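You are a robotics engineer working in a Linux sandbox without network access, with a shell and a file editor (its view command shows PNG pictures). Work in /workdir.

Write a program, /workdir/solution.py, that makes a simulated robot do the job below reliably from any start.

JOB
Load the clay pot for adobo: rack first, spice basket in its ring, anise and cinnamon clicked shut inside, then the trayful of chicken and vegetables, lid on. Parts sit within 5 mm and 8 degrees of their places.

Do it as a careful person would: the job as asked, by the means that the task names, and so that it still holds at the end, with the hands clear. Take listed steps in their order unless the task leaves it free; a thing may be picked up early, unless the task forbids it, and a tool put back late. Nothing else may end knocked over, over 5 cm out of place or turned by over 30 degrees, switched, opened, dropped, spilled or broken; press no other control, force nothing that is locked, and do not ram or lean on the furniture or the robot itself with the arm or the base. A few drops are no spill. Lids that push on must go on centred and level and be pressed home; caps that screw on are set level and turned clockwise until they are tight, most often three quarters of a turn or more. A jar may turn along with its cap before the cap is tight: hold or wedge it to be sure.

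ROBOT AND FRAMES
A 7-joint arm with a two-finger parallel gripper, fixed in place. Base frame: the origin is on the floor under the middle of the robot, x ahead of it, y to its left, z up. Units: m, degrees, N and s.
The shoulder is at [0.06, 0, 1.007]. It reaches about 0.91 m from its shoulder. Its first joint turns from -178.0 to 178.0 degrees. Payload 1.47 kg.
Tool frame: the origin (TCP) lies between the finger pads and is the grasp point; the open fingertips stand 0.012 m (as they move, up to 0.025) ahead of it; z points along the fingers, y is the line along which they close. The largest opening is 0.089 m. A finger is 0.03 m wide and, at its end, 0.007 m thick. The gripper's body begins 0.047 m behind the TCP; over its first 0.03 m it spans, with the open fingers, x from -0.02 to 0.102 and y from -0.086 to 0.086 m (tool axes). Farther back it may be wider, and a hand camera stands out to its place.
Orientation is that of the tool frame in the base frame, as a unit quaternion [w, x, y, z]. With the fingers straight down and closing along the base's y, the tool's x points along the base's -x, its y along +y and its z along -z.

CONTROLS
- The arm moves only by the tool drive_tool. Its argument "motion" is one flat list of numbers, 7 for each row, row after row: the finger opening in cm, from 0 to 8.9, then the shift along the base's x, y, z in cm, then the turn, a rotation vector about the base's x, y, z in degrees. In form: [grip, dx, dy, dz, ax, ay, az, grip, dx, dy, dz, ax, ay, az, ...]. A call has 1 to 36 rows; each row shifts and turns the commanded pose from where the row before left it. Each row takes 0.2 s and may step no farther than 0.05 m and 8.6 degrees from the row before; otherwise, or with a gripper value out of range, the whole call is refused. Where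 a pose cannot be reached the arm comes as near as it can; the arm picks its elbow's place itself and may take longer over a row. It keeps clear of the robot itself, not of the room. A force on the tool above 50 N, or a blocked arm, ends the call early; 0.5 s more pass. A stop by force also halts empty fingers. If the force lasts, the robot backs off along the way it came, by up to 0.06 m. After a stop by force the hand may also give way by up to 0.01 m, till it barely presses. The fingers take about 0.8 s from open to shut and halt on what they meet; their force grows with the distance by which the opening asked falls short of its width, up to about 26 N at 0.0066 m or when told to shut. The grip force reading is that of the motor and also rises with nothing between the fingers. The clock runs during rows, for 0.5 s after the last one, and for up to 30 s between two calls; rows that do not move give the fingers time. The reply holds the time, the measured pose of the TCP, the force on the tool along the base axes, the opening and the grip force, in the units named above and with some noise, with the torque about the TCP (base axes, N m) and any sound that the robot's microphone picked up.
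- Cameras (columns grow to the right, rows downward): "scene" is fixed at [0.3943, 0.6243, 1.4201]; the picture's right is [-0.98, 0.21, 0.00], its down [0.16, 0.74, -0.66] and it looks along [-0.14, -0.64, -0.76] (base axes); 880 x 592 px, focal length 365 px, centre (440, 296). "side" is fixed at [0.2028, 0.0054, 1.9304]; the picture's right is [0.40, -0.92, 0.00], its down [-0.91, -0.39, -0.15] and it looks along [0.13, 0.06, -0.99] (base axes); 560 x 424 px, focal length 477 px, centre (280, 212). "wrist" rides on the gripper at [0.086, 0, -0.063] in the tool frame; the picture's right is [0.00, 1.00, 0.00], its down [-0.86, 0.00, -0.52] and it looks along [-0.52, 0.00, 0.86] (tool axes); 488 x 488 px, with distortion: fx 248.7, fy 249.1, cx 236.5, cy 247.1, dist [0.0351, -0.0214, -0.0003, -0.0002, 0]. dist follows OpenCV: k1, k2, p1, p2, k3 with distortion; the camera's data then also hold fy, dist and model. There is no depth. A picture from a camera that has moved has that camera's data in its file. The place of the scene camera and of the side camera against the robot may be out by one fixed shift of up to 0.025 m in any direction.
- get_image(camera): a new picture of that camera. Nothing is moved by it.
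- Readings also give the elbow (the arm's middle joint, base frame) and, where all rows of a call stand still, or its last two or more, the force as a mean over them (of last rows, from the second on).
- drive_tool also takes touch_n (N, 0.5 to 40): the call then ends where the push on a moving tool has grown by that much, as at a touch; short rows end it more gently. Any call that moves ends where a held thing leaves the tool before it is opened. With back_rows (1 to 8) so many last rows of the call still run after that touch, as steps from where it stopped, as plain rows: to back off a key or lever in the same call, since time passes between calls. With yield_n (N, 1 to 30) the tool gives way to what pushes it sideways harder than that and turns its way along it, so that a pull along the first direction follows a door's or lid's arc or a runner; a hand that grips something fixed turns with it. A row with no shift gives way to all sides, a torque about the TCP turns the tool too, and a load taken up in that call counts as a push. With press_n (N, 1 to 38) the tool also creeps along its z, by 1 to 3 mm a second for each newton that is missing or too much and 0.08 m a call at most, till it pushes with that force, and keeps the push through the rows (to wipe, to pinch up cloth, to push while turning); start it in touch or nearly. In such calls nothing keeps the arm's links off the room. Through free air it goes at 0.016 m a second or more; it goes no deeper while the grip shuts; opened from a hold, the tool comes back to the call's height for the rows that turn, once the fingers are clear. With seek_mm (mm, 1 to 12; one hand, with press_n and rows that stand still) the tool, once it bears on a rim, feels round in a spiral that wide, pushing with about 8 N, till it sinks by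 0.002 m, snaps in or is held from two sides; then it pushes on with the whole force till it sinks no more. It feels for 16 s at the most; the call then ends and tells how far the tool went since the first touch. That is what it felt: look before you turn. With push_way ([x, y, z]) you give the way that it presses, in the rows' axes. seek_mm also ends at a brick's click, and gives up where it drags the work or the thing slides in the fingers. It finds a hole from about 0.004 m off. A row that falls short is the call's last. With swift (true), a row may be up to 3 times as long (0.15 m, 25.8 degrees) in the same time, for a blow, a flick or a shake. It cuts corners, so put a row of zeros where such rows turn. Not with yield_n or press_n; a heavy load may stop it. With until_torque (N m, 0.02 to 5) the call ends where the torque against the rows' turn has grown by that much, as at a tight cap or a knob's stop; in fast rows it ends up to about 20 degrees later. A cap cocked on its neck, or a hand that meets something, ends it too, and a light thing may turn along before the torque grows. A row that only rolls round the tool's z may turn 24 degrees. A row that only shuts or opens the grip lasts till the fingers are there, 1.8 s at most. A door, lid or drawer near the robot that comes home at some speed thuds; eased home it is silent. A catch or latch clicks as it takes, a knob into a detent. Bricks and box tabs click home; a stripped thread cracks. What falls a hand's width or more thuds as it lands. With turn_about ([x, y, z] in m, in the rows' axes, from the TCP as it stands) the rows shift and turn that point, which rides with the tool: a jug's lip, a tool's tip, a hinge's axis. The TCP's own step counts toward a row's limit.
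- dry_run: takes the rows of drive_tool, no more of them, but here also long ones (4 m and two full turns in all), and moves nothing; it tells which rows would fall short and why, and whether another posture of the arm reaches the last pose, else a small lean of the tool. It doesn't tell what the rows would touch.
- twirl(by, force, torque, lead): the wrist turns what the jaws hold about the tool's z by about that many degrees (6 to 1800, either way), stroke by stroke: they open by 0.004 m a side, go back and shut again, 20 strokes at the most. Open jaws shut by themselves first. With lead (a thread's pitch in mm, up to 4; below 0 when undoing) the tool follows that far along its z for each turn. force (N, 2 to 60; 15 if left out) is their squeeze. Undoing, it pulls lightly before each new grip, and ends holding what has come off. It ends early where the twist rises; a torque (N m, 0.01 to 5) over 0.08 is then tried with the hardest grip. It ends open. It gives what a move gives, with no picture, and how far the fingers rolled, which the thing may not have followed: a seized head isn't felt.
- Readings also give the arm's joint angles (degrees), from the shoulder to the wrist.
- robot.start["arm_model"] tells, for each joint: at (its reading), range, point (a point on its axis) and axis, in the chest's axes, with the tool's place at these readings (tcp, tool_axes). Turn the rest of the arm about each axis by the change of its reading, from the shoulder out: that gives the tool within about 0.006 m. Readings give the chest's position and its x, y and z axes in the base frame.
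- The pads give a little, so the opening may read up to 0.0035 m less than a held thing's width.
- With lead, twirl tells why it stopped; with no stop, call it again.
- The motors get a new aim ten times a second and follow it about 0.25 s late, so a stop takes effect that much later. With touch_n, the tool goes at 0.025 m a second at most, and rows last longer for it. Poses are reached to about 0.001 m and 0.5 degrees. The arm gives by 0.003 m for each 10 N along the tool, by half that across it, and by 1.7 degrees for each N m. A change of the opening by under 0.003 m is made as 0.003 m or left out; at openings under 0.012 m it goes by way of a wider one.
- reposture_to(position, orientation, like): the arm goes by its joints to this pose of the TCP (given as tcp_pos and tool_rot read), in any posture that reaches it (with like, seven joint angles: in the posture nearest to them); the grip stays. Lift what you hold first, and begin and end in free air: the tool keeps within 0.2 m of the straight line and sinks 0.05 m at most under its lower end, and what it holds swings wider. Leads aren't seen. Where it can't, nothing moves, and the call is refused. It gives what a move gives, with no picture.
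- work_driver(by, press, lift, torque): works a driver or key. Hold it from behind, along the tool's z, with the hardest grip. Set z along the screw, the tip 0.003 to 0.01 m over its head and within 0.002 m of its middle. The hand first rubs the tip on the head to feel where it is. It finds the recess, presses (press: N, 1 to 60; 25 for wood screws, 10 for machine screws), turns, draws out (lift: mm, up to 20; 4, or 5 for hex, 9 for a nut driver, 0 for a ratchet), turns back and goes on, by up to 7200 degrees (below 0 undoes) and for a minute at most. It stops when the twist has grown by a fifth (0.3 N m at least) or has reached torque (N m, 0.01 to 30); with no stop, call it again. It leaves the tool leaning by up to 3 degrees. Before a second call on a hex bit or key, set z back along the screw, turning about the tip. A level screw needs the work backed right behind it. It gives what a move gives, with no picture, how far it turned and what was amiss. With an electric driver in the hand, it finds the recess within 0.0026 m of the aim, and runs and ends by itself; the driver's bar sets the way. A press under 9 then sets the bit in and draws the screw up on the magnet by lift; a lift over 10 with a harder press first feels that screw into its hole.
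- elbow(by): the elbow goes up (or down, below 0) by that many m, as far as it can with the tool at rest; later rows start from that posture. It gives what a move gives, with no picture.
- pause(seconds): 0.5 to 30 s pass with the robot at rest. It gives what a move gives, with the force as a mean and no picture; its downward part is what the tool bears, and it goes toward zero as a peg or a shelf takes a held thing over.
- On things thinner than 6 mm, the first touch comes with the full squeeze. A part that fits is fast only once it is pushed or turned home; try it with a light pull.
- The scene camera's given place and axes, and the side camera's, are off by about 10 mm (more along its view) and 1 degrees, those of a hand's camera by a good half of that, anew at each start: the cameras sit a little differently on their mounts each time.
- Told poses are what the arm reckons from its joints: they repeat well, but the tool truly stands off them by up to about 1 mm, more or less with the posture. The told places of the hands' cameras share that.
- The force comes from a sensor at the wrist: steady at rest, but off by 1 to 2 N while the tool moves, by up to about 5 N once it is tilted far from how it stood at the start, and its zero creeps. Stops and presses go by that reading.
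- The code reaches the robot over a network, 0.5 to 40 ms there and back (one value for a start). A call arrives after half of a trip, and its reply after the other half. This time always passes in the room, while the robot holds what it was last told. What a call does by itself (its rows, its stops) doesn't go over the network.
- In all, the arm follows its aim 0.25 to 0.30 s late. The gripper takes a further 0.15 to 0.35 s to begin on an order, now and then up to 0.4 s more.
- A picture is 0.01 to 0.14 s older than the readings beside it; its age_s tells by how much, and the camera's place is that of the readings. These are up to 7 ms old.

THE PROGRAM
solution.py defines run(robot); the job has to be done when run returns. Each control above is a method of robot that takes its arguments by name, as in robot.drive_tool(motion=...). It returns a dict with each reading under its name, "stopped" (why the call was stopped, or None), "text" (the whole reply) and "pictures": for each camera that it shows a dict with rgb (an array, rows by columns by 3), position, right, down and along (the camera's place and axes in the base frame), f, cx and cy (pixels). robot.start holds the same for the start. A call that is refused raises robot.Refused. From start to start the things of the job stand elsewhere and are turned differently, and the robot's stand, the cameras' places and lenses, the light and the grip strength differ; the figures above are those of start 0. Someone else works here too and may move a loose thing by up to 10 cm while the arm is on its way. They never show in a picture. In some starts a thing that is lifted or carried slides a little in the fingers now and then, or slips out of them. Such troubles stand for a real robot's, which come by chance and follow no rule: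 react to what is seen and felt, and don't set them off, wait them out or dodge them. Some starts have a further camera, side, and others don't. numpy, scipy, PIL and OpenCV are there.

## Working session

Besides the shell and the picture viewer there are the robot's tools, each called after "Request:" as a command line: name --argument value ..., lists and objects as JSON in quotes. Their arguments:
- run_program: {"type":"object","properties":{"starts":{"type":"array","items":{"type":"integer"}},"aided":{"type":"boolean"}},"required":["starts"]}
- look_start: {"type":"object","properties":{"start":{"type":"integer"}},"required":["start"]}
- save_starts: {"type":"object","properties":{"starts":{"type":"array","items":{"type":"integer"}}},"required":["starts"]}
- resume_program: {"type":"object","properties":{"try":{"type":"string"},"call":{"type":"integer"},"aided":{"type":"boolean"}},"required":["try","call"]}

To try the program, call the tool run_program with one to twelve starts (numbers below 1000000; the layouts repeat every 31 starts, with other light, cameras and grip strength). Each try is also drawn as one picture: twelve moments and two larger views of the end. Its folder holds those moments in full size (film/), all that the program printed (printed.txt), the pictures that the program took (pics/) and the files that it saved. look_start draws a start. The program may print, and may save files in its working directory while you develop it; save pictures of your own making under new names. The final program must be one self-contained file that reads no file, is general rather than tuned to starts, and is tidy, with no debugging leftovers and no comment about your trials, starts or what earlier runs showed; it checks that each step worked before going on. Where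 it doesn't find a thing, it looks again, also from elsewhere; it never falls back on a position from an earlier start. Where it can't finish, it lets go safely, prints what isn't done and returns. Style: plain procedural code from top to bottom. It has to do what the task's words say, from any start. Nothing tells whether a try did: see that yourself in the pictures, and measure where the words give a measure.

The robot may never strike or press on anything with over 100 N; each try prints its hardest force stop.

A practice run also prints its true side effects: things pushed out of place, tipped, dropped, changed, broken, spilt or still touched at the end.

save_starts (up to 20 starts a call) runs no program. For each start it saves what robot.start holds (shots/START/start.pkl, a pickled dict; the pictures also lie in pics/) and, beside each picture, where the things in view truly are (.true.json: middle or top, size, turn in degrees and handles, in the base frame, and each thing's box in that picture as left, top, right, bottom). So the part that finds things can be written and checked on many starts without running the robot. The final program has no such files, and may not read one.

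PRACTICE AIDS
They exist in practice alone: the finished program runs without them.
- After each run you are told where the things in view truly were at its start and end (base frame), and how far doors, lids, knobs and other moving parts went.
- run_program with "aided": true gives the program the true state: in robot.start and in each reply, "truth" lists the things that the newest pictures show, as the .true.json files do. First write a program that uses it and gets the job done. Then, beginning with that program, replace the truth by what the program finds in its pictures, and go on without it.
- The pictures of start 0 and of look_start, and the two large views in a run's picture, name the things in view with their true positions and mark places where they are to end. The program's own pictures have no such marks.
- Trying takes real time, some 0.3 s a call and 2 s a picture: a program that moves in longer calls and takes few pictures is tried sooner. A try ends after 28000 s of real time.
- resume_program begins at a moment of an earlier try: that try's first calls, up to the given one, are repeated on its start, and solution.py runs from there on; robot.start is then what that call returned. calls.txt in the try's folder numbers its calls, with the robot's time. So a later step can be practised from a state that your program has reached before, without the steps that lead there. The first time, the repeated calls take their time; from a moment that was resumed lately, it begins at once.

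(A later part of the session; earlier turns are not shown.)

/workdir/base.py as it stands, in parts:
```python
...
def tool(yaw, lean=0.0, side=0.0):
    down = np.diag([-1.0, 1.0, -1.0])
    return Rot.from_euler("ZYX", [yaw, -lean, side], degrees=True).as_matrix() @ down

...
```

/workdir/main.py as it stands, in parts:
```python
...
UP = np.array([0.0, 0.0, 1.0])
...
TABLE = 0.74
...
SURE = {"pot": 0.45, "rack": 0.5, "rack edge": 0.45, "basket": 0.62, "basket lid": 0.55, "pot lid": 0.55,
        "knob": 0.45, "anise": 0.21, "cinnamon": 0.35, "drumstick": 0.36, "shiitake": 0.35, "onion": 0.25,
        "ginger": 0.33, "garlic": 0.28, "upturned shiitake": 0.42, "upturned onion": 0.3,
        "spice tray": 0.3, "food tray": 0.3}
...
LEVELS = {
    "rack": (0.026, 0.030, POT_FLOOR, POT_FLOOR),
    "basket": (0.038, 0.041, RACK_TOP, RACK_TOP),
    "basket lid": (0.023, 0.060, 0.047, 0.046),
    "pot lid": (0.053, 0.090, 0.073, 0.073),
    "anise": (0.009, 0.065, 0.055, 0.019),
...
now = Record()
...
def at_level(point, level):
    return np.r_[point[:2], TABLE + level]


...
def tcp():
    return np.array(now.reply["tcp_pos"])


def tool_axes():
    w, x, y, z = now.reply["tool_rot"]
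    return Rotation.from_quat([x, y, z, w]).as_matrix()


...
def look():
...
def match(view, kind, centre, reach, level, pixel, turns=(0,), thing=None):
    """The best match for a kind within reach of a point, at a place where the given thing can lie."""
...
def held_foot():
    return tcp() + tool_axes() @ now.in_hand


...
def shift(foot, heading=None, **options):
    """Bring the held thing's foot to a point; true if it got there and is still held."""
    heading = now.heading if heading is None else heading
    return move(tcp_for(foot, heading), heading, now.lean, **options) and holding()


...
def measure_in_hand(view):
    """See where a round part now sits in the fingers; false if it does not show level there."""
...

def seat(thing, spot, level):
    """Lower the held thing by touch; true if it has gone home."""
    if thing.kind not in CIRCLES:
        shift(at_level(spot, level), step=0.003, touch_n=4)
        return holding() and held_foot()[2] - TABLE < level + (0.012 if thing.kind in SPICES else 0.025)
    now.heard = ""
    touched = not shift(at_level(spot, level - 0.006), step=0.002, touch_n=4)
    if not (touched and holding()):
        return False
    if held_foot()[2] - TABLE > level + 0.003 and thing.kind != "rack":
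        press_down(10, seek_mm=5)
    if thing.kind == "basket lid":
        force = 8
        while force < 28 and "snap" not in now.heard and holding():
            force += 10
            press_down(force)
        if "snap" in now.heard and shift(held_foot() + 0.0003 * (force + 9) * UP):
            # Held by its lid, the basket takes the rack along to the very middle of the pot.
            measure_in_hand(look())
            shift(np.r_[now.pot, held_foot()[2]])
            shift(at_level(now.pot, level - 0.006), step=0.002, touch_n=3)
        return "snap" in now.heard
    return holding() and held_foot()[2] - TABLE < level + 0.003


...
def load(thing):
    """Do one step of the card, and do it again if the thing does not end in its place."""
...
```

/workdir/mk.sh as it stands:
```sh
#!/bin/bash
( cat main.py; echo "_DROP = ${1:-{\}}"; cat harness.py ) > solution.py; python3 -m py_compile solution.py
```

```bash
cd /workdir && for r in 027_start18 027_start19 027_start20 027_start57; do echo == $r; awk '/^LOAD <basket lid/{c=1} /^LOAD <drum/{c=0} c' runs/$r/notes.txt | grep -A14 -E "SEAT" | sed -E 's/ \[ *-?[0-9]+ +-?[0-9]+ +-?[0-9]+ +-?[0-9]+ +-?[0-9]+ +-?[0-9]+ +-?[0-9]+\]//' | cut -c1-220 | tail -16; done
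```

```text
== 027_start18
  SEAT <basket lid [0.5872 0.2567]> [ 0.4061 -0.1226] 0.047
   move [ 0.4069 -0.1227  0.8187] 30.57 0 {'step': 0.002, 'touch_n': 4} off [0.4 0.2 6.4] F [-0.7, 0.3, 0.9] w 0.0171 325.4 STOPPED
   HEARD snap
   press (18,) {} t: 326.9 foot 0.0455 []
   move [ 0.4081 -0.1231  0.8313] 30.57 0  off [-0.4 -0.  -7.7] F [-0.3, 0.1, 0.6] w 0.0171 328.1 
   view38 HELD off [1. 1. 0.] tilt 1
   in_hand True [-0.5 -0.4 37.7] err [-0.9  0.1] dz -0 tilt 1
   move [ 0.4065 -0.1233  0.8236] 30.57 0  off [-0.3 -0.1  0.2] F [0.1, 1.1, 0.1] w 0.0171 330.1 
   move [ 0.4065 -0.1233  0.8187] 30.57 0 {'step': 0.002, 'touch_n': 3} off [-0.3 -0.1  5.1] F [-0.2, 0.4, 0.4] w 0.0171 331.0 STOPPED
  => seat True foot 0.0461
  move [ 0.4062 -0.1234  0.89  ]  off [-0.4 -0.3  0.3] F [-0.1, -0.1, -0.2] w 0.0328 334.6 
 => put_in True
 IS_IN_PLACE <basket lid [ 0.4053 -0.1234]>
  move [ 0.3623 -0.1488  0.91  ]  off [-0.2  0.7 -0.5] F [-0.2, 0.1, 0.0] w 0.0328 336.0 
  find view39 0.12 <pot [ 0.4057 -0.1233] s0.83> err [ 0.7 -0.3] dz 0 tilt 0
== 027_start19
== 027_start20
  SEAT <basket lid [0.6843 0.4343]> [0.456  0.0796] 0.047
   move [0.4557 0.0787 0.8242] 31 12 {'step': 0.002, 'touch_n': 4} off [0.3 0.2 4.1] F [0.0, 0.1, 0.6] w 0.0179 374.9 STOPPED
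   HEARD snap
   press (18,) {} t: 376.5 foot 0.0401 []
   move [0.458  0.0793 0.8314] 31 12  off [-1.8 -0.5 -8.1] F [0.2, 0.0, 0.2] w 0.0175 377.6 
   view43 HELD off [1. 2. 6.] tilt 0
   in_hand True [-10.8  -0.8  40.9] err [-4.2  0.3] dz -5 tilt 0
   move [0.4567 0.0795 0.8233] 31 12  off [-0.5 -0.7  0.1] F [0.2, 0.2, 0.4] w 0.0175 379.6 
   move [0.4567 0.0795 0.8232] 31 12 {'step': 0.002, 'touch_n': 3} off [0.1 0.3 0.4] F [-0.2, 0.1, -0.1] w 0.0175 380.7 
  => seat True foot 0.0414
  move [0.4569 0.0799 0.89  ]  off [0.1 0.3 0.2] F [0.1, 0.3, -0.1] w 0.0331 384.6 
 => put_in True
 IS_IN_PLACE <basket lid [0.4546 0.0796]>
  move [0.4117 0.0539 0.91  ]  off [ 0.2 -0.3 -1. ] F [0.2, 0.4, 0.0] w 0.0331 385.9 
  find view44 0.12 <pot [0.4558 0.0799] s0.79> err [-0.2  0.9] dz 0 tilt 0
== 027_start57
  SEAT <basket lid [0.6286 0.4286]> [0.4023 0.0542] 0.047
   move [0.402  0.0545 0.8173] 38.97 0 {'step': 0.002, 'touch_n': 4} off [0.2 0.1 6.5] F [-0.7, 0.4, 1.4] w 0.0176 285.1 STOPPED
   HEARD snap
   press (18,) {} t: 286.6 foot 0.0451 []
   move [0.403  0.0548 0.8295] 38.97 0  off [-0.8 -0.4 -8. ] F [0.1, 0.5, 0.6] w 0.0176 287.8 
   view34 HELD off [ 0. -1.  1.] tilt 0
   in_hand True [-0.2 -0.  35.3] err [ 0.  -0.6] dz 0 tilt 0
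   move [0.4025 0.0542 0.8215] 38.97 0  off [-0.4  0.3  0.1] F [-0.2, 0.5, 1.0] w 0.0176 289.9 
   move [0.4025 0.0542 0.8163] 38.97 0 {'step': 0.002, 'touch_n': 3} off [-0.4  0.2  5.2] F [-0.5, 0.2, 0.9] w 0.0176 290.9 STOPPED
  => seat True foot 0.0462
  move [0.4021 0.0544 0.89  ]  off [ 0.   0.4 -0.2] F [-0.1, 0.4, 0.3] w 0.034 294.7 
 => put_in True
 IS_IN_PLACE <basket lid [0.4019 0.0542]>
  move [0.3631 0.0228 0.91  ]  off [ 0.2 -0.3  0.2] F [-0.1, 0.4, 0.4] w 0.034 296.0 
  find view35 0.12 <pot [0.402 0.054] s0.81> err [0. 0.] dz 0 tilt 0
```

```bash
cd /workdir && cp main.py main_v7.py && python3 - <<'E'
s=open('main.py').read()
old='''        if "snap" in now.heard and shift(held_foot() + 0.0003 * (force + 9) * UP):
            # Held by its lid, the basket takes the rack along to the very middle of the pot.
            measure_in_hand(look())
            shift(np.r_[now.pot, held_foot()[2]])
            shift(at_level(now.pot, level - 0.006), step=0.002, touch_n=3)
        return "snap" in now.heard
'''
new='''        if "snap" in now.heard and shift(held_foot() + 0.0003 * (force + 9) * UP):
            centre_rack()
        return "snap" in now.heard
'''
assert old in s
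s=s.replace(old,new)
old='''def seat(thing, spot, level):
'''
new='''def centre_rack():
    """Held by its lid, the shut basket takes the rack along to the very middle of the pot."""
    level = LEVELS["basket lid"][3]
    now.in_hand = (at_level(held_foot(), level) - tcp()) @ tool_axes()
    measure_in_hand(look())
    shift(np.r_[now.pot, held_foot()[2]])
    shift(at_level(now.pot, level - 0.005), step=0.002, touch_n=3)


def seat(thing, spot, level):
'''
s=s.replace(old,new)
open('main.py','w').write(s)
E
./mk.sh '{}' && awk 'length>120' main.py; python3 -m pyflakes main.py 2>&1 | head
```

```text
python3.13: No module named pyflakes
```

Request:
run_program --starts '[20,59,55,60]' --aided true

```text
start 20: the program ran to its end; ended at 626 s after 373 calls; force stops 0; side effects: none; picture: runs/028_start20/film.png
truly, at the start (base frame, m): clay pot middle [0.456, 0.079, 0.781], turned -93.0 degrees; braising rack middle [0.692, -0.316, 0.753], turned 86.0 degrees; spice basket middle [0.688, 0.343, 0.763], turned 91.0 degrees; clay pot lid middle [0.441, -0.246, 0.767], turned 89.0 degrees; large star anise middle [0.647, 0.505, 0.748], turned -79.0 degrees; thick cinnamon quill middle [0.721, 0.504, 0.749], turned 90.0 degrees; plump drumstick middle [0.427, 0.305, 0.762], turned -35.0 degrees; plump drumstick middle [0.43, 0.378, 0.762], turned -28.0 degrees; large shiitake cap middle [0.388, 0.443, 0.755], turned -88.0 degrees; large shiitake cap middle [0.407, 0.509, 0.755], turned -18.0 degrees; small garlic head middle [0.461, 0.446, 0.763], turned -88.0 degrees; ginger chunk middle [0.531, 0.348, 0.753], turned -59.0 degrees; red onion half middle [0.508, 0.502, 0.756], turned -58.0 degrees; spice basket lid middle [0.686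, 0.433, 0.755], turned 91.0 degrees; leaflet middle [0.697, 0.065, 0.873], turned -90.0 degrees
truly, at the end (base frame, m): clay pot middle [0.456, 0.079, 0.781], turned -93.0 degrees; braising rack middle [0.457, 0.079, 0.761], turned 84.0 degrees; spice basket middle [0.456, 0.079, 0.774], turned 94.0 degrees; clay pot lid middle [0.457, 0.08, 0.839], turned 94.0 degrees; large star anise middle [0.455, 0.078, 0.763], turned -66.0 degrees; thick cinnamon quill middle [0.453, 0.081, 0.773], turned 4.0 degrees; plump drumstick middle [0.513, 0.088, 0.774], turned 146.0 degrees; plump drumstick middle [0.397, 0.089, 0.773], turned -131.0 degrees; large shiitake cap middle [0.501, 0.028, 0.766], turned -39.0 degrees; large shiitake cap middle [0.42, 0.022, 0.766], turned 9.0 degrees; small garlic head middle [0.462, 0.008, 0.774], turned -81.0 degrees; ginger chunk middle [0.475, 0.148, 0.764], turned 1.0 degrees; red onion half middle [0.43, 0.141, 0.767], turned -26.0 degrees; spice basket lid middle [0.456, 0.079, 0.798], turned 86.0 degrees; leaflet middle [0.697, 0.065, 0.873], turned -90.0 degrees; yellow tray middle [0.451, 0.405, 0.747], turned -88.0 degrees

start 59: the program ran to its end; ended at 630 s after 371 calls; force stops 0; side effects: none; picture: runs/028_start59/film.png
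truly, at the start (base frame, m): clay pot middle [0.354, 0.304, 0.781], turned -45.0 degrees; braising rack middle [0.804, 0.175, 0.753], turned 135.0 degrees; spice basket middle [0.293, 0.663, 0.763], turned 130.0 degrees; clay pot lid middle [0.606, 0.032, 0.767], turned -42.0 degrees; large star anise middle [0.159, 0.763, 0.748], turned -40.0 degrees; thick cinnamon quill middle [0.217, 0.809, 0.749], turned 128.0 degrees; plump drumstick middle [0.176, 0.441, 0.762], turned 8.0 degrees; plump drumstick middle [0.128, 0.496, 0.762], turned 15.0 degrees; large shiitake cap middle [0.053, 0.515, 0.755], turned -45.0 degrees; large shiitake cap middle [0.023, 0.577, 0.755], turned 25.0 degrees; small garlic head middle [0.106, 0.567, 0.763], turned -45.0 degrees; ginger chunk middle [0.223, 0.543, 0.753], turned -16.0 degrees; red onion half middle [0.101, 0.64, 0.756], turned -15.0 degrees; spice basket lid middle [0.235, 0.732, 0.755], turned 130.0 degrees; yellow tray middle [0.125, 0.53, 0.747], turned -45.0 degrees
truly, at the end (base frame, m): clay pot middle [0.354, 0.304, 0.781], turned -45.0 degrees; braising rack middle [0.355, 0.306, 0.761], turned 137.0 degrees; spice basket middle [0.354, 0.305, 0.774], turned 125.0 degrees; clay pot lid middle [0.353, 0.304, 0.839], turned -39.0 degrees; large star anise middle [0.355, 0.301, 0.763], turned -20.0 degrees; thick cinnamon quill middle [0.354, 0.302, 0.773], turned 92.0 degrees; plump drumstick middle [0.391, 0.35, 0.773], turned 114.0 degrees; plump drumstick middle [0.304, 0.27, 0.773], turned -87.0 degrees; large shiitake cap middle [0.43, 0.301, 0.766], turned 5.0 degrees; large shiitake cap middle [0.367, 0.232, 0.766], turned 58.0 degrees; small garlic head middle [0.41, 0.258, 0.774], turned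 -28.0 degrees; ginger chunk middle [0.319, 0.367, 0.764], turned 45.0 degrees; red onion half middle [0.291, 0.333, 0.767], turned 22.0 degrees; spice basket lid middle [0.354, 0.305, 0.798], turned 128.0 degrees; leaflet middle [0.517, 0.468, 0.873], turned -45.0 degrees; yellow tray middle [0.125, 0.53, 0.747], turned -45.0 degrees

start 55: the program ran to its end; ended at 664 s after 385 calls; force stops 0; side effects: none; picture: runs/028_start55/film.png
truly, at the start (base frame, m): clay pot middle [0.417, 0.225, 0.781], turned -46.0 degrees; braising rack middle [0.849, 0.103, 0.753], turned 137.0 degrees; spice basket middle [0.384, 0.59, 0.763], turned 136.0 degrees; clay pot lid middle [0.624, -0.041, 0.767], turned 145.0 degrees; large star anise middle [0.24, 0.676, 0.748], turned -34.0 degrees; thick cinnamon quill middle [0.293, 0.728, 0.749], turned 135.0 degrees; plump drumstick middle [0.222, 0.36, 0.762], turned 7.0 degrees; plump drumstick middle [0.175, 0.416, 0.762], turned 14.0 degrees; large shiitake cap middle [0.101, 0.436, 0.755], turned -46.0 degrees; large shiitake cap middle [0.071, 0.498, 0.755], turned 24.0 degrees; small garlic head middle [0.154, 0.487, 0.763], turned -46.0 degrees; ginger chunk middle [0.271, 0.461, 0.753], turned -17.0 degrees; red onion half middle [0.151, 0.56, 0.756], turned -16.0 degrees; spice basket lid middle [0.319, 0.652, 0.755], turned 136.0 degrees; yellow tray middle [0.173, 0.45, 0.747], turned -46.0 degrees; leaflet middle [0.588, 0.397, 0.873], turned -45.0 degrees
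truly, at the end (base frame, m): clay pot middle [0.417, 0.224, 0.781], turned -46.0 degrees; braising rack middle [0.416, 0.225, 0.761], turned 122.0 degrees; clay pot lid middle [0.417, 0.223, 0.839], turned 142.0 degrees; large star anise middle [0.415, 0.226, 0.763], turned -26.0 degrees; thick cinnamon quill middle [0.414, 0.221, 0.773], turned 30.0 degrees; plump drumstick middle [0.453, 0.27, 0.773], turned 113.0 degrees; plump drumstick middle [0.364, 0.191, 0.773], turned -90.0 degrees; large shiitake cap middle [0.43, 0.156, 0.766], turned -9.0 degrees; large shiitake cap middle [0.485, 0.218, 0.766], turned 42.0 degrees; small garlic head middle [0.471, 0.175, 0.774], turned -32.0 degrees; red onion half middle [0.356, 0.253, 0.767], turned 24.0 degrees; spice basket lid middle [0.416, 0.225, 0.798], turned 136.0 degrees; leaflet middle [0.588, 0.397, 0.873], turned -45.0 degrees; yellow tray middle [0.173, 0.45, 0.747], turned -46.0 degrees

start 60: the program ran to its end; ended at 626 s after 373 calls; force stops 0; side effects: none; picture: runs/028_start60/film.png
truly, at the start (base frame, m): clay pot middle [0.407, 0.028, 0.781], turned -92.0 degrees; braising rack middle [0.642, -0.395, 0.753], turned 90.0 degrees; spice basket middle [0.621, 0.306, 0.763], turned 83.0 degrees; clay pot lid middle [0.41, -0.312, 0.767], turned 89.0 degrees; large star anise middle [0.604, 0.473, 0.748], turned -87.0 degrees; thick cinnamon quill middle [0.677, 0.462, 0.749], turned 81.0 degrees; plump drumstick middle [0.359, 0.276, 0.762], turned -39.0 degrees; plump drumstick middle [0.367, 0.348, 0.762], turned -32.0 degrees; large shiitake cap middle [0.33, 0.416, 0.755], turned -92.0 degrees; large shiitake cap middle [0.354, 0.48, 0.755], turned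 -22.0 degrees; small garlic head middle [0.403, 0.413, 0.763], turned -92.0 degrees; ginger chunk middle [0.465, 0.31, 0.753], turned -63.0 degrees; red onion half middle [0.454, 0.466, 0.756], turned -62.0 degrees; spice basket lid middle [0.632, 0.396, 0.755], turned 83.0 degrees; leaflet middle [0.647, 0.015, 0.873], turned -90.0 degrees; leaflet middle [0.579, -0.15, 1.583], turned -90.0 degrees
truly, at the end (base frame, m): clay pot middle [0.407, 0.028, 0.781], turned -92.0 degrees; braising rack middle [0.406, 0.029, 0.761], turned 90.0 degrees; spice basket middle [0.406, 0.029, 0.774], turned 80.0 degrees; clay pot lid middle [0.406, 0.029, 0.839], turned 86.0 degrees; large star anise middle [0.406, 0.03, 0.763], turned -74.0 degrees; plump drumstick middle [0.465, 0.034, 0.773], turned 69.0 degrees; plump drumstick middle [0.347, 0.043, 0.773], turned -133.0 degrees; large shiitake cap middle [0.367, -0.029, 0.766], turned -46.0 degrees; large shiitake cap middle [0.453, -0.024, 0.766], turned -4.0 degrees; small garlic head middle [0.409, -0.038, 0.774], turned -89.0 degrees; ginger chunk middle [0.427, 0.099, 0.764], turned -3.0 degrees; red onion half middle [0.382, 0.093, 0.767], turned -47.0 degrees; spice basket lid middle [0.406, 0.029, 0.798], turned 83.0 degrees; leaflet middle [0.647, 0.015, 0.873], turned -90.0 degrees; yellow tray middle [0.39, 0.373, 0.747], turned -92.0 degrees
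```

```bash
cd /workdir && ls runs/028_start55/pics | tail -8; grep -n "LOAD\|IS_IN_PLACE" -A3 runs/028_start55/notes.txt | tail -32 | cut -c1-150; for r in 028_start20 028_start59 028_start55 028_start60; do grep -A7 "HEARD snap" runs/$r/notes.txt | grep -E "in_hand|HELD"; done
```

```text
413_wrist.json
413_wrist.png
421_wrist.json
421_wrist.png
425_wrist.json
425_wrist.png
432_wrist.json
432_wrist.png
451-  find view63 0.12 <pot [0.4177 0.2245] s0.81> err [ 0.7 -0.5] dz 0 tilt 0
452-  spot [0.3544 0.252 ] err [-62.6  27. ] dz 0 tilt 0
--
455:LOAD <ginger [0.2688 0.4595] 141>
456- => plan_grasp <ginger [0.2688 0.4595] 141> (0.026,0.037,0.004,0.002,0.015) () ([0.2688 0.4595 0.7708],141,0)
457- APPROACH <ginger [0.2688 0.4595] 141> ([0.2688 0.4595 0.7708],141,0) () 0.008
458-  move [0.3804 0.2091 0.92  ]  off [-0.2 -0.5 -0.2] F [0.1, -0.6, -0.2] w 0.0547 [ 52 -14 -18 139  -5  54 -83] 533.2 
--
487: IS_IN_PLACE <ginger [0.3839 0.2865] 143>
488-  move [0.3374 0.2682 0.91  ]  off [ 0.7  0.8 -0.6] F [0.5, -0.3, -0.3] w 0.034 [ 56 -12 -12 139  -3  52  25] 572.4 
489-  find view68 0.12 <pot [0.4169 0.2249] s0.60> err [-0.1 -0.1] dz 0 tilt 0
490-  spot [0.3841 0.2879] err [-32.9  62.9] dz 0 tilt 0
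--
493:LOAD <garlic [0.1541 0.4847]>
494- => plan_grasp <garlic [0.1541 0.4847]> (0.041,0.06,0.004,0.008,0.02) () ([0.1541 0.4847 0.7756],79.01,0)
495- APPROACH <garlic [0.1541 0.4847]> ([0.1541 0.4847 0.7756],79.01,0) () 0.008
496-  move [0.3381 0.269  0.92  ]  off [-0.3 -0.2  0.1] F [0.3, -0.6, -0.1] w 0.034 [ 56 -13 -12 138  -3  54  25] 574.5 
--
525: IS_IN_PLACE <garlic [0.47  0.178]>
526-  move [0.473  0.1281 0.91  ]  off [-0.4  0.7 -0.9] F [0.2, -0.5, -0.1] w 0.0476 [ 45  -3 -28 130  -2  52 -74] 616.4 
527-  find view73 0.12 <pot [0.4167 0.2256] s0.71> err [-0.3  0.6] dz 0 tilt 0
528-  spot [0.4698 0.1785] err [ 52.8 -46.5] dz 0 tilt 0
--
531:LOAD <pot lid [ 0.6205 -0.0411]>
532- => plan_grasp <pot lid [ 0.6205 -0.0411]> (0.035,0.07,0.035,0.034,0.018) () ([ 0.6205 -0.0411  0.7982],-4.193,0)
533- APPROACH <pot lid [ 0.6205 -0.0411]> ([ 0.6205 -0.0411  0.7982],-4.193,0) () 0.008
534-  move [0.4726 0.1288 0.92  ]  off [-0.3 -0.1  0.4] F [0.3, -0.4, -0.1] w 0.0476 [ 45  -5 -27 130  -3  54 -74] 618.2 
--
566: IS_IN_PLACE <pot lid [0.4161 0.2221]>
567-  move [0.3665 0.2288 0.91  ]  off [ 0.5 -0.3  0.3] F [0.6, -0.2, 0.1] w 0.0508 [ 19 -13  17 140   5  52  40] 662.6 
568-  spot [0.4167 0.2256] err [-0.3  1.6] dz 0 tilt 0
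569-  find view78 0.012 <knob [0.4167 0.2232] s0.58> err [-0.3  0.2] dz 0 tilt 0
   view34 HELD off [ 1.  2. -0.] tilt 0
   in_hand True [-9.1 -0.3 39.3] err [-2.4  1.1] dz -3 tilt 0
   view34 HELD off [-0. -1. -0.] tilt 0
   in_hand True [-7.7  0.8 38.3] err [ 1.4 -0.2] dz -1 tilt 0
   view37 HELD off [ 0.  0. -0.] tilt 1
   in_hand True [-2.7  0.3 40.7] err [ 1.3 -1.6] dz -2 tilt 1
   view34 HELD off [ 0.  2. -0.] tilt 1
   in_hand True [ 0.9 -0.5 35.1] err [-1.1  1.4] dz 1 tilt 1
```

View /workdir/runs/028_start55/film.png

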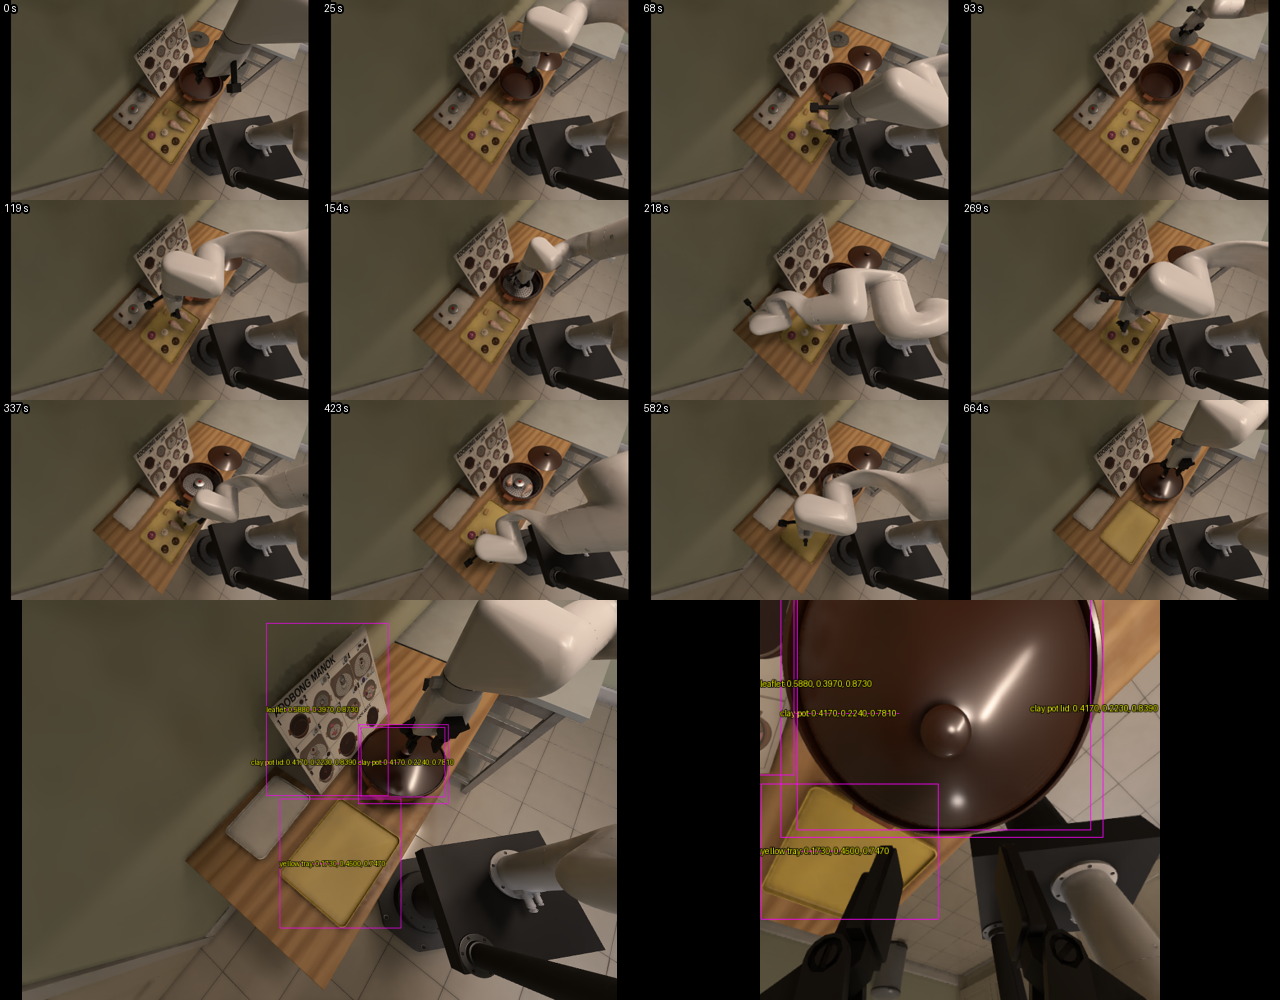

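```bash
cd /workdir && cat nl.py | head -40; cat > cr.py <<'E'
import pickle,glob,sys,numpy as np,cv2
import main as M
from main import *
for d in sorted(glob.glob('runs/02[78]_*')):
    try: L=pickle.load(open(d+'/log.pkl','rb'))
    except Exception as e: print(d,e); continue
    for k,v in L['now'].items(): setattr(now,k,v)
    for e in L['views']:
        if 'seat' in e['tag'].split():
            v=Record(**{k:e[k] for k in ('lens','dist','position','axes','tcp','tool','width')}); v.rgb=cv2.imdecode(e['rgb'],1)
            t=[t for t in e['truth'] if t['name']=='spice basket lid']
            if not t: continue
            t=t[0]; foot=v.tcp+v.tool@e['in_hand']
            pot=[q for q in e['truth'] if q['name']=='clay pot'][0]
            f=match(v,'basket lid',foot,0.012,0.046,0.0005)
            p=match(v,'pot',now.pot,0.012,0,0.001)
            print(d,'prior',np.round(1000*(foot[:2]-t['centre'][:2]),1),'fixed level',np.round(1000*(f.at-t['centre'][:2]),1),'%.2f'%f.score,'true lvl %.4f'%(t['foot_top_z'][0]-TABLE),'pot',np.round(1000*(p.at-pot['centre'][:2]),1),'%.2f'%p.score)
E
python3 cr.py
```

```text
import pickle, numpy as np, cv2, sys
from types import SimpleNamespace as Record
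import main as M
def load(d):
    L = pickle.load(open(f"runs/{d}/log.pkl","rb"))
    views=[]
    for e in L["views"]:
        v=Record(**e); v.rgb=cv2.imdecode(e["rgb"],1); views.append(v)
    for k,v in L["now"].items(): setattr(M.now,k,v)
    M.now.lost=M.defaultdict(list); M.now.fallen=set()
    M.now.robot=Record(start=L["start"])
    return views
def things(v):
    M.now.things=[Record(**t) for t in v.things]
def sheet(ims, cols, scale=1, names=None, out="v/m.png"):
    ims=[cv2.resize(np.ascontiguousarray(i),None,fx=scale,fy=scale,interpolation=cv2.INTER_AREA if scale<1 else cv2.INTER_CUBIC) for i in ims]
    h=max(i.shape[0] for i in ims); w=max(i.shape[1] for i in ims)
    rows=-(-len(ims)//cols); S=np.zeros((rows*h,cols*w,3),np.uint8)
    for k,i in enumerate(ims):
        i=np.ascontiguousarray(i)
        if names: cv2.putText(i,str(names[k]),(4,14),0,0.45,(255,0,0),1)
        S[k//cols*h:k//cols*h+i.shape[0],k%cols*w:k%cols*w+i.shape[1]]=i
    cv2.imwrite(out,S[...,::-1])
NAMES = {"rack": "braising rack", "basket": "spice basket", "anise": "large star anise", "cinnamon": "thick cinnamon quill", "basket lid": "spice basket lid",
      "drumstick": "plump drumstick", "shiitake": "large shiitake cap", "onion": "red onion half", "ginger": "ginger chunk", "garlic": "small garlic head", "pot lid": "clay pot lid", "pot": "clay pot", "spice tray": "white tray", "food tray": "yellow tray"}
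K=np.array([1e3]*3+[1]*3)
def true_mount(V, verbose=True):
    from scipy.optimize import least_squares
    keep=M.now.mount.copy()
    for it in range(2):
        obs=[]
        for v in V:
            if v.held: continue
            for kind in ("pot","rack","basket","basket lid","pot lid"):
                for t in v.truth or []:
                    if t["name"]!=NAMES[kind] or t["tilt"]: continue
                    c=np.array(t["centre"]); lev=t["foot_top_z"][0]-M.TABLE
                    uv=M.project(v,c,M.now.mount)
                    if not (60<uv[0]<430 and 50<uv[1]<400): continue
                    f=M.match(v,kind,c,0.015,lev,0.0005 if M.extent(kind)<.06 else 0.001)
runs/027_start18 prior [-1.1  0.1] fixed level [-0.8  0.1] 0.57 true lvl 0.0460 pot [4.7 0.9] 0.22
runs/027_start20 prior [-1.7  1.5] fixed level [-1.2  1.9] 0.58 true lvl 0.0460 pot [-1.9  3. ] 0.22
runs/027_start57 prior [ 0.6 -0.8] fixed level [-0.2 -0.7] 0.55 true lvl 0.0460 pot [-0.8 -0.3] 0.09
runs/028_start20 prior [-2.1  1.1] fixed level [-0.6  2.1] 0.57 true lvl 0.0460 pot [-4.   4.3] 0.22
runs/028_start55 prior [-0.2 -0.5] fixed level [-0.2 -0. ] 0.42 true lvl 0.0460 pot [-0.1  2.1] 0.25
runs/028_start59 prior [1.1 0.2] fixed level [1.6 0.4] 0.56 true lvl 0.0460 pot [2.2 1.1] 0.09
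runs/028_start60 prior [-1.4  0.9] fixed level [-1.9  0.6] 0.43 true lvl 0.0460 pot [-3.3  0.1] 0.24
```

```bash
cd /workdir && python3 - <<'E'
s=open('main.py').read()
old='''    level = LEVELS["basket lid"][3]
    now.in_hand = (at_level(held_foot(), level) - tcp()) @ tool_axes()
    measure_in_hand(look())
'''
new='''    level = LEVELS["basket lid"][3]
    lid = match(look(), "basket lid", held_foot(), 0.012, level, 0.0005)
    foot = lid.at if lid.score > 0.65 * SURE[lid.kind] else held_foot()
    now.in_hand = (at_level(foot, level) - tcp()) @ tool_axes()
'''
assert old in s
s=s.replace(old,new)
open('main.py','w').write(s)
E
python3 - <<'E'
import ast,re
s=open('/workdir/main.py').read()
t=ast.parse(s)
names=[n.name for n in t.body if isinstance(n,(ast.FunctionDef,ast.ClassDef))]
for n in t.body:
    if isinstance(n,ast.Assign):
        for x in ast.walk(n.targets[0]):
            if isinstance(x,ast.Name): names.append(x.id)
    if isinstance(n,(ast.Import,ast.ImportFrom)):
        names+=[a.asname or a.name for a in n.names]
print([n for n in names if len(re.findall(r'\b'+n+r'\b',s))<2])
for f in ast.walk(t):
    if isinstance(f,ast.FunctionDef):
        st={x.id for x in ast.walk(f) if isinstance(x,ast.Name) and isinstance(x.ctx,ast.Store)}|{a.arg for a in f.args.args}
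        ld={x.id for x in ast.walk(f) if isinstance(x,ast.Name) and isinstance(x.ctx,ast.Load)}
        u=st-ld-{'_'}
        if u: print(f.name,u)
print(max(map(len,s.splitlines())), len(s.splitlines()))
E
cp main.py solution.py && cp main.py main_v8.py
```

```text
[]
120 1173
```

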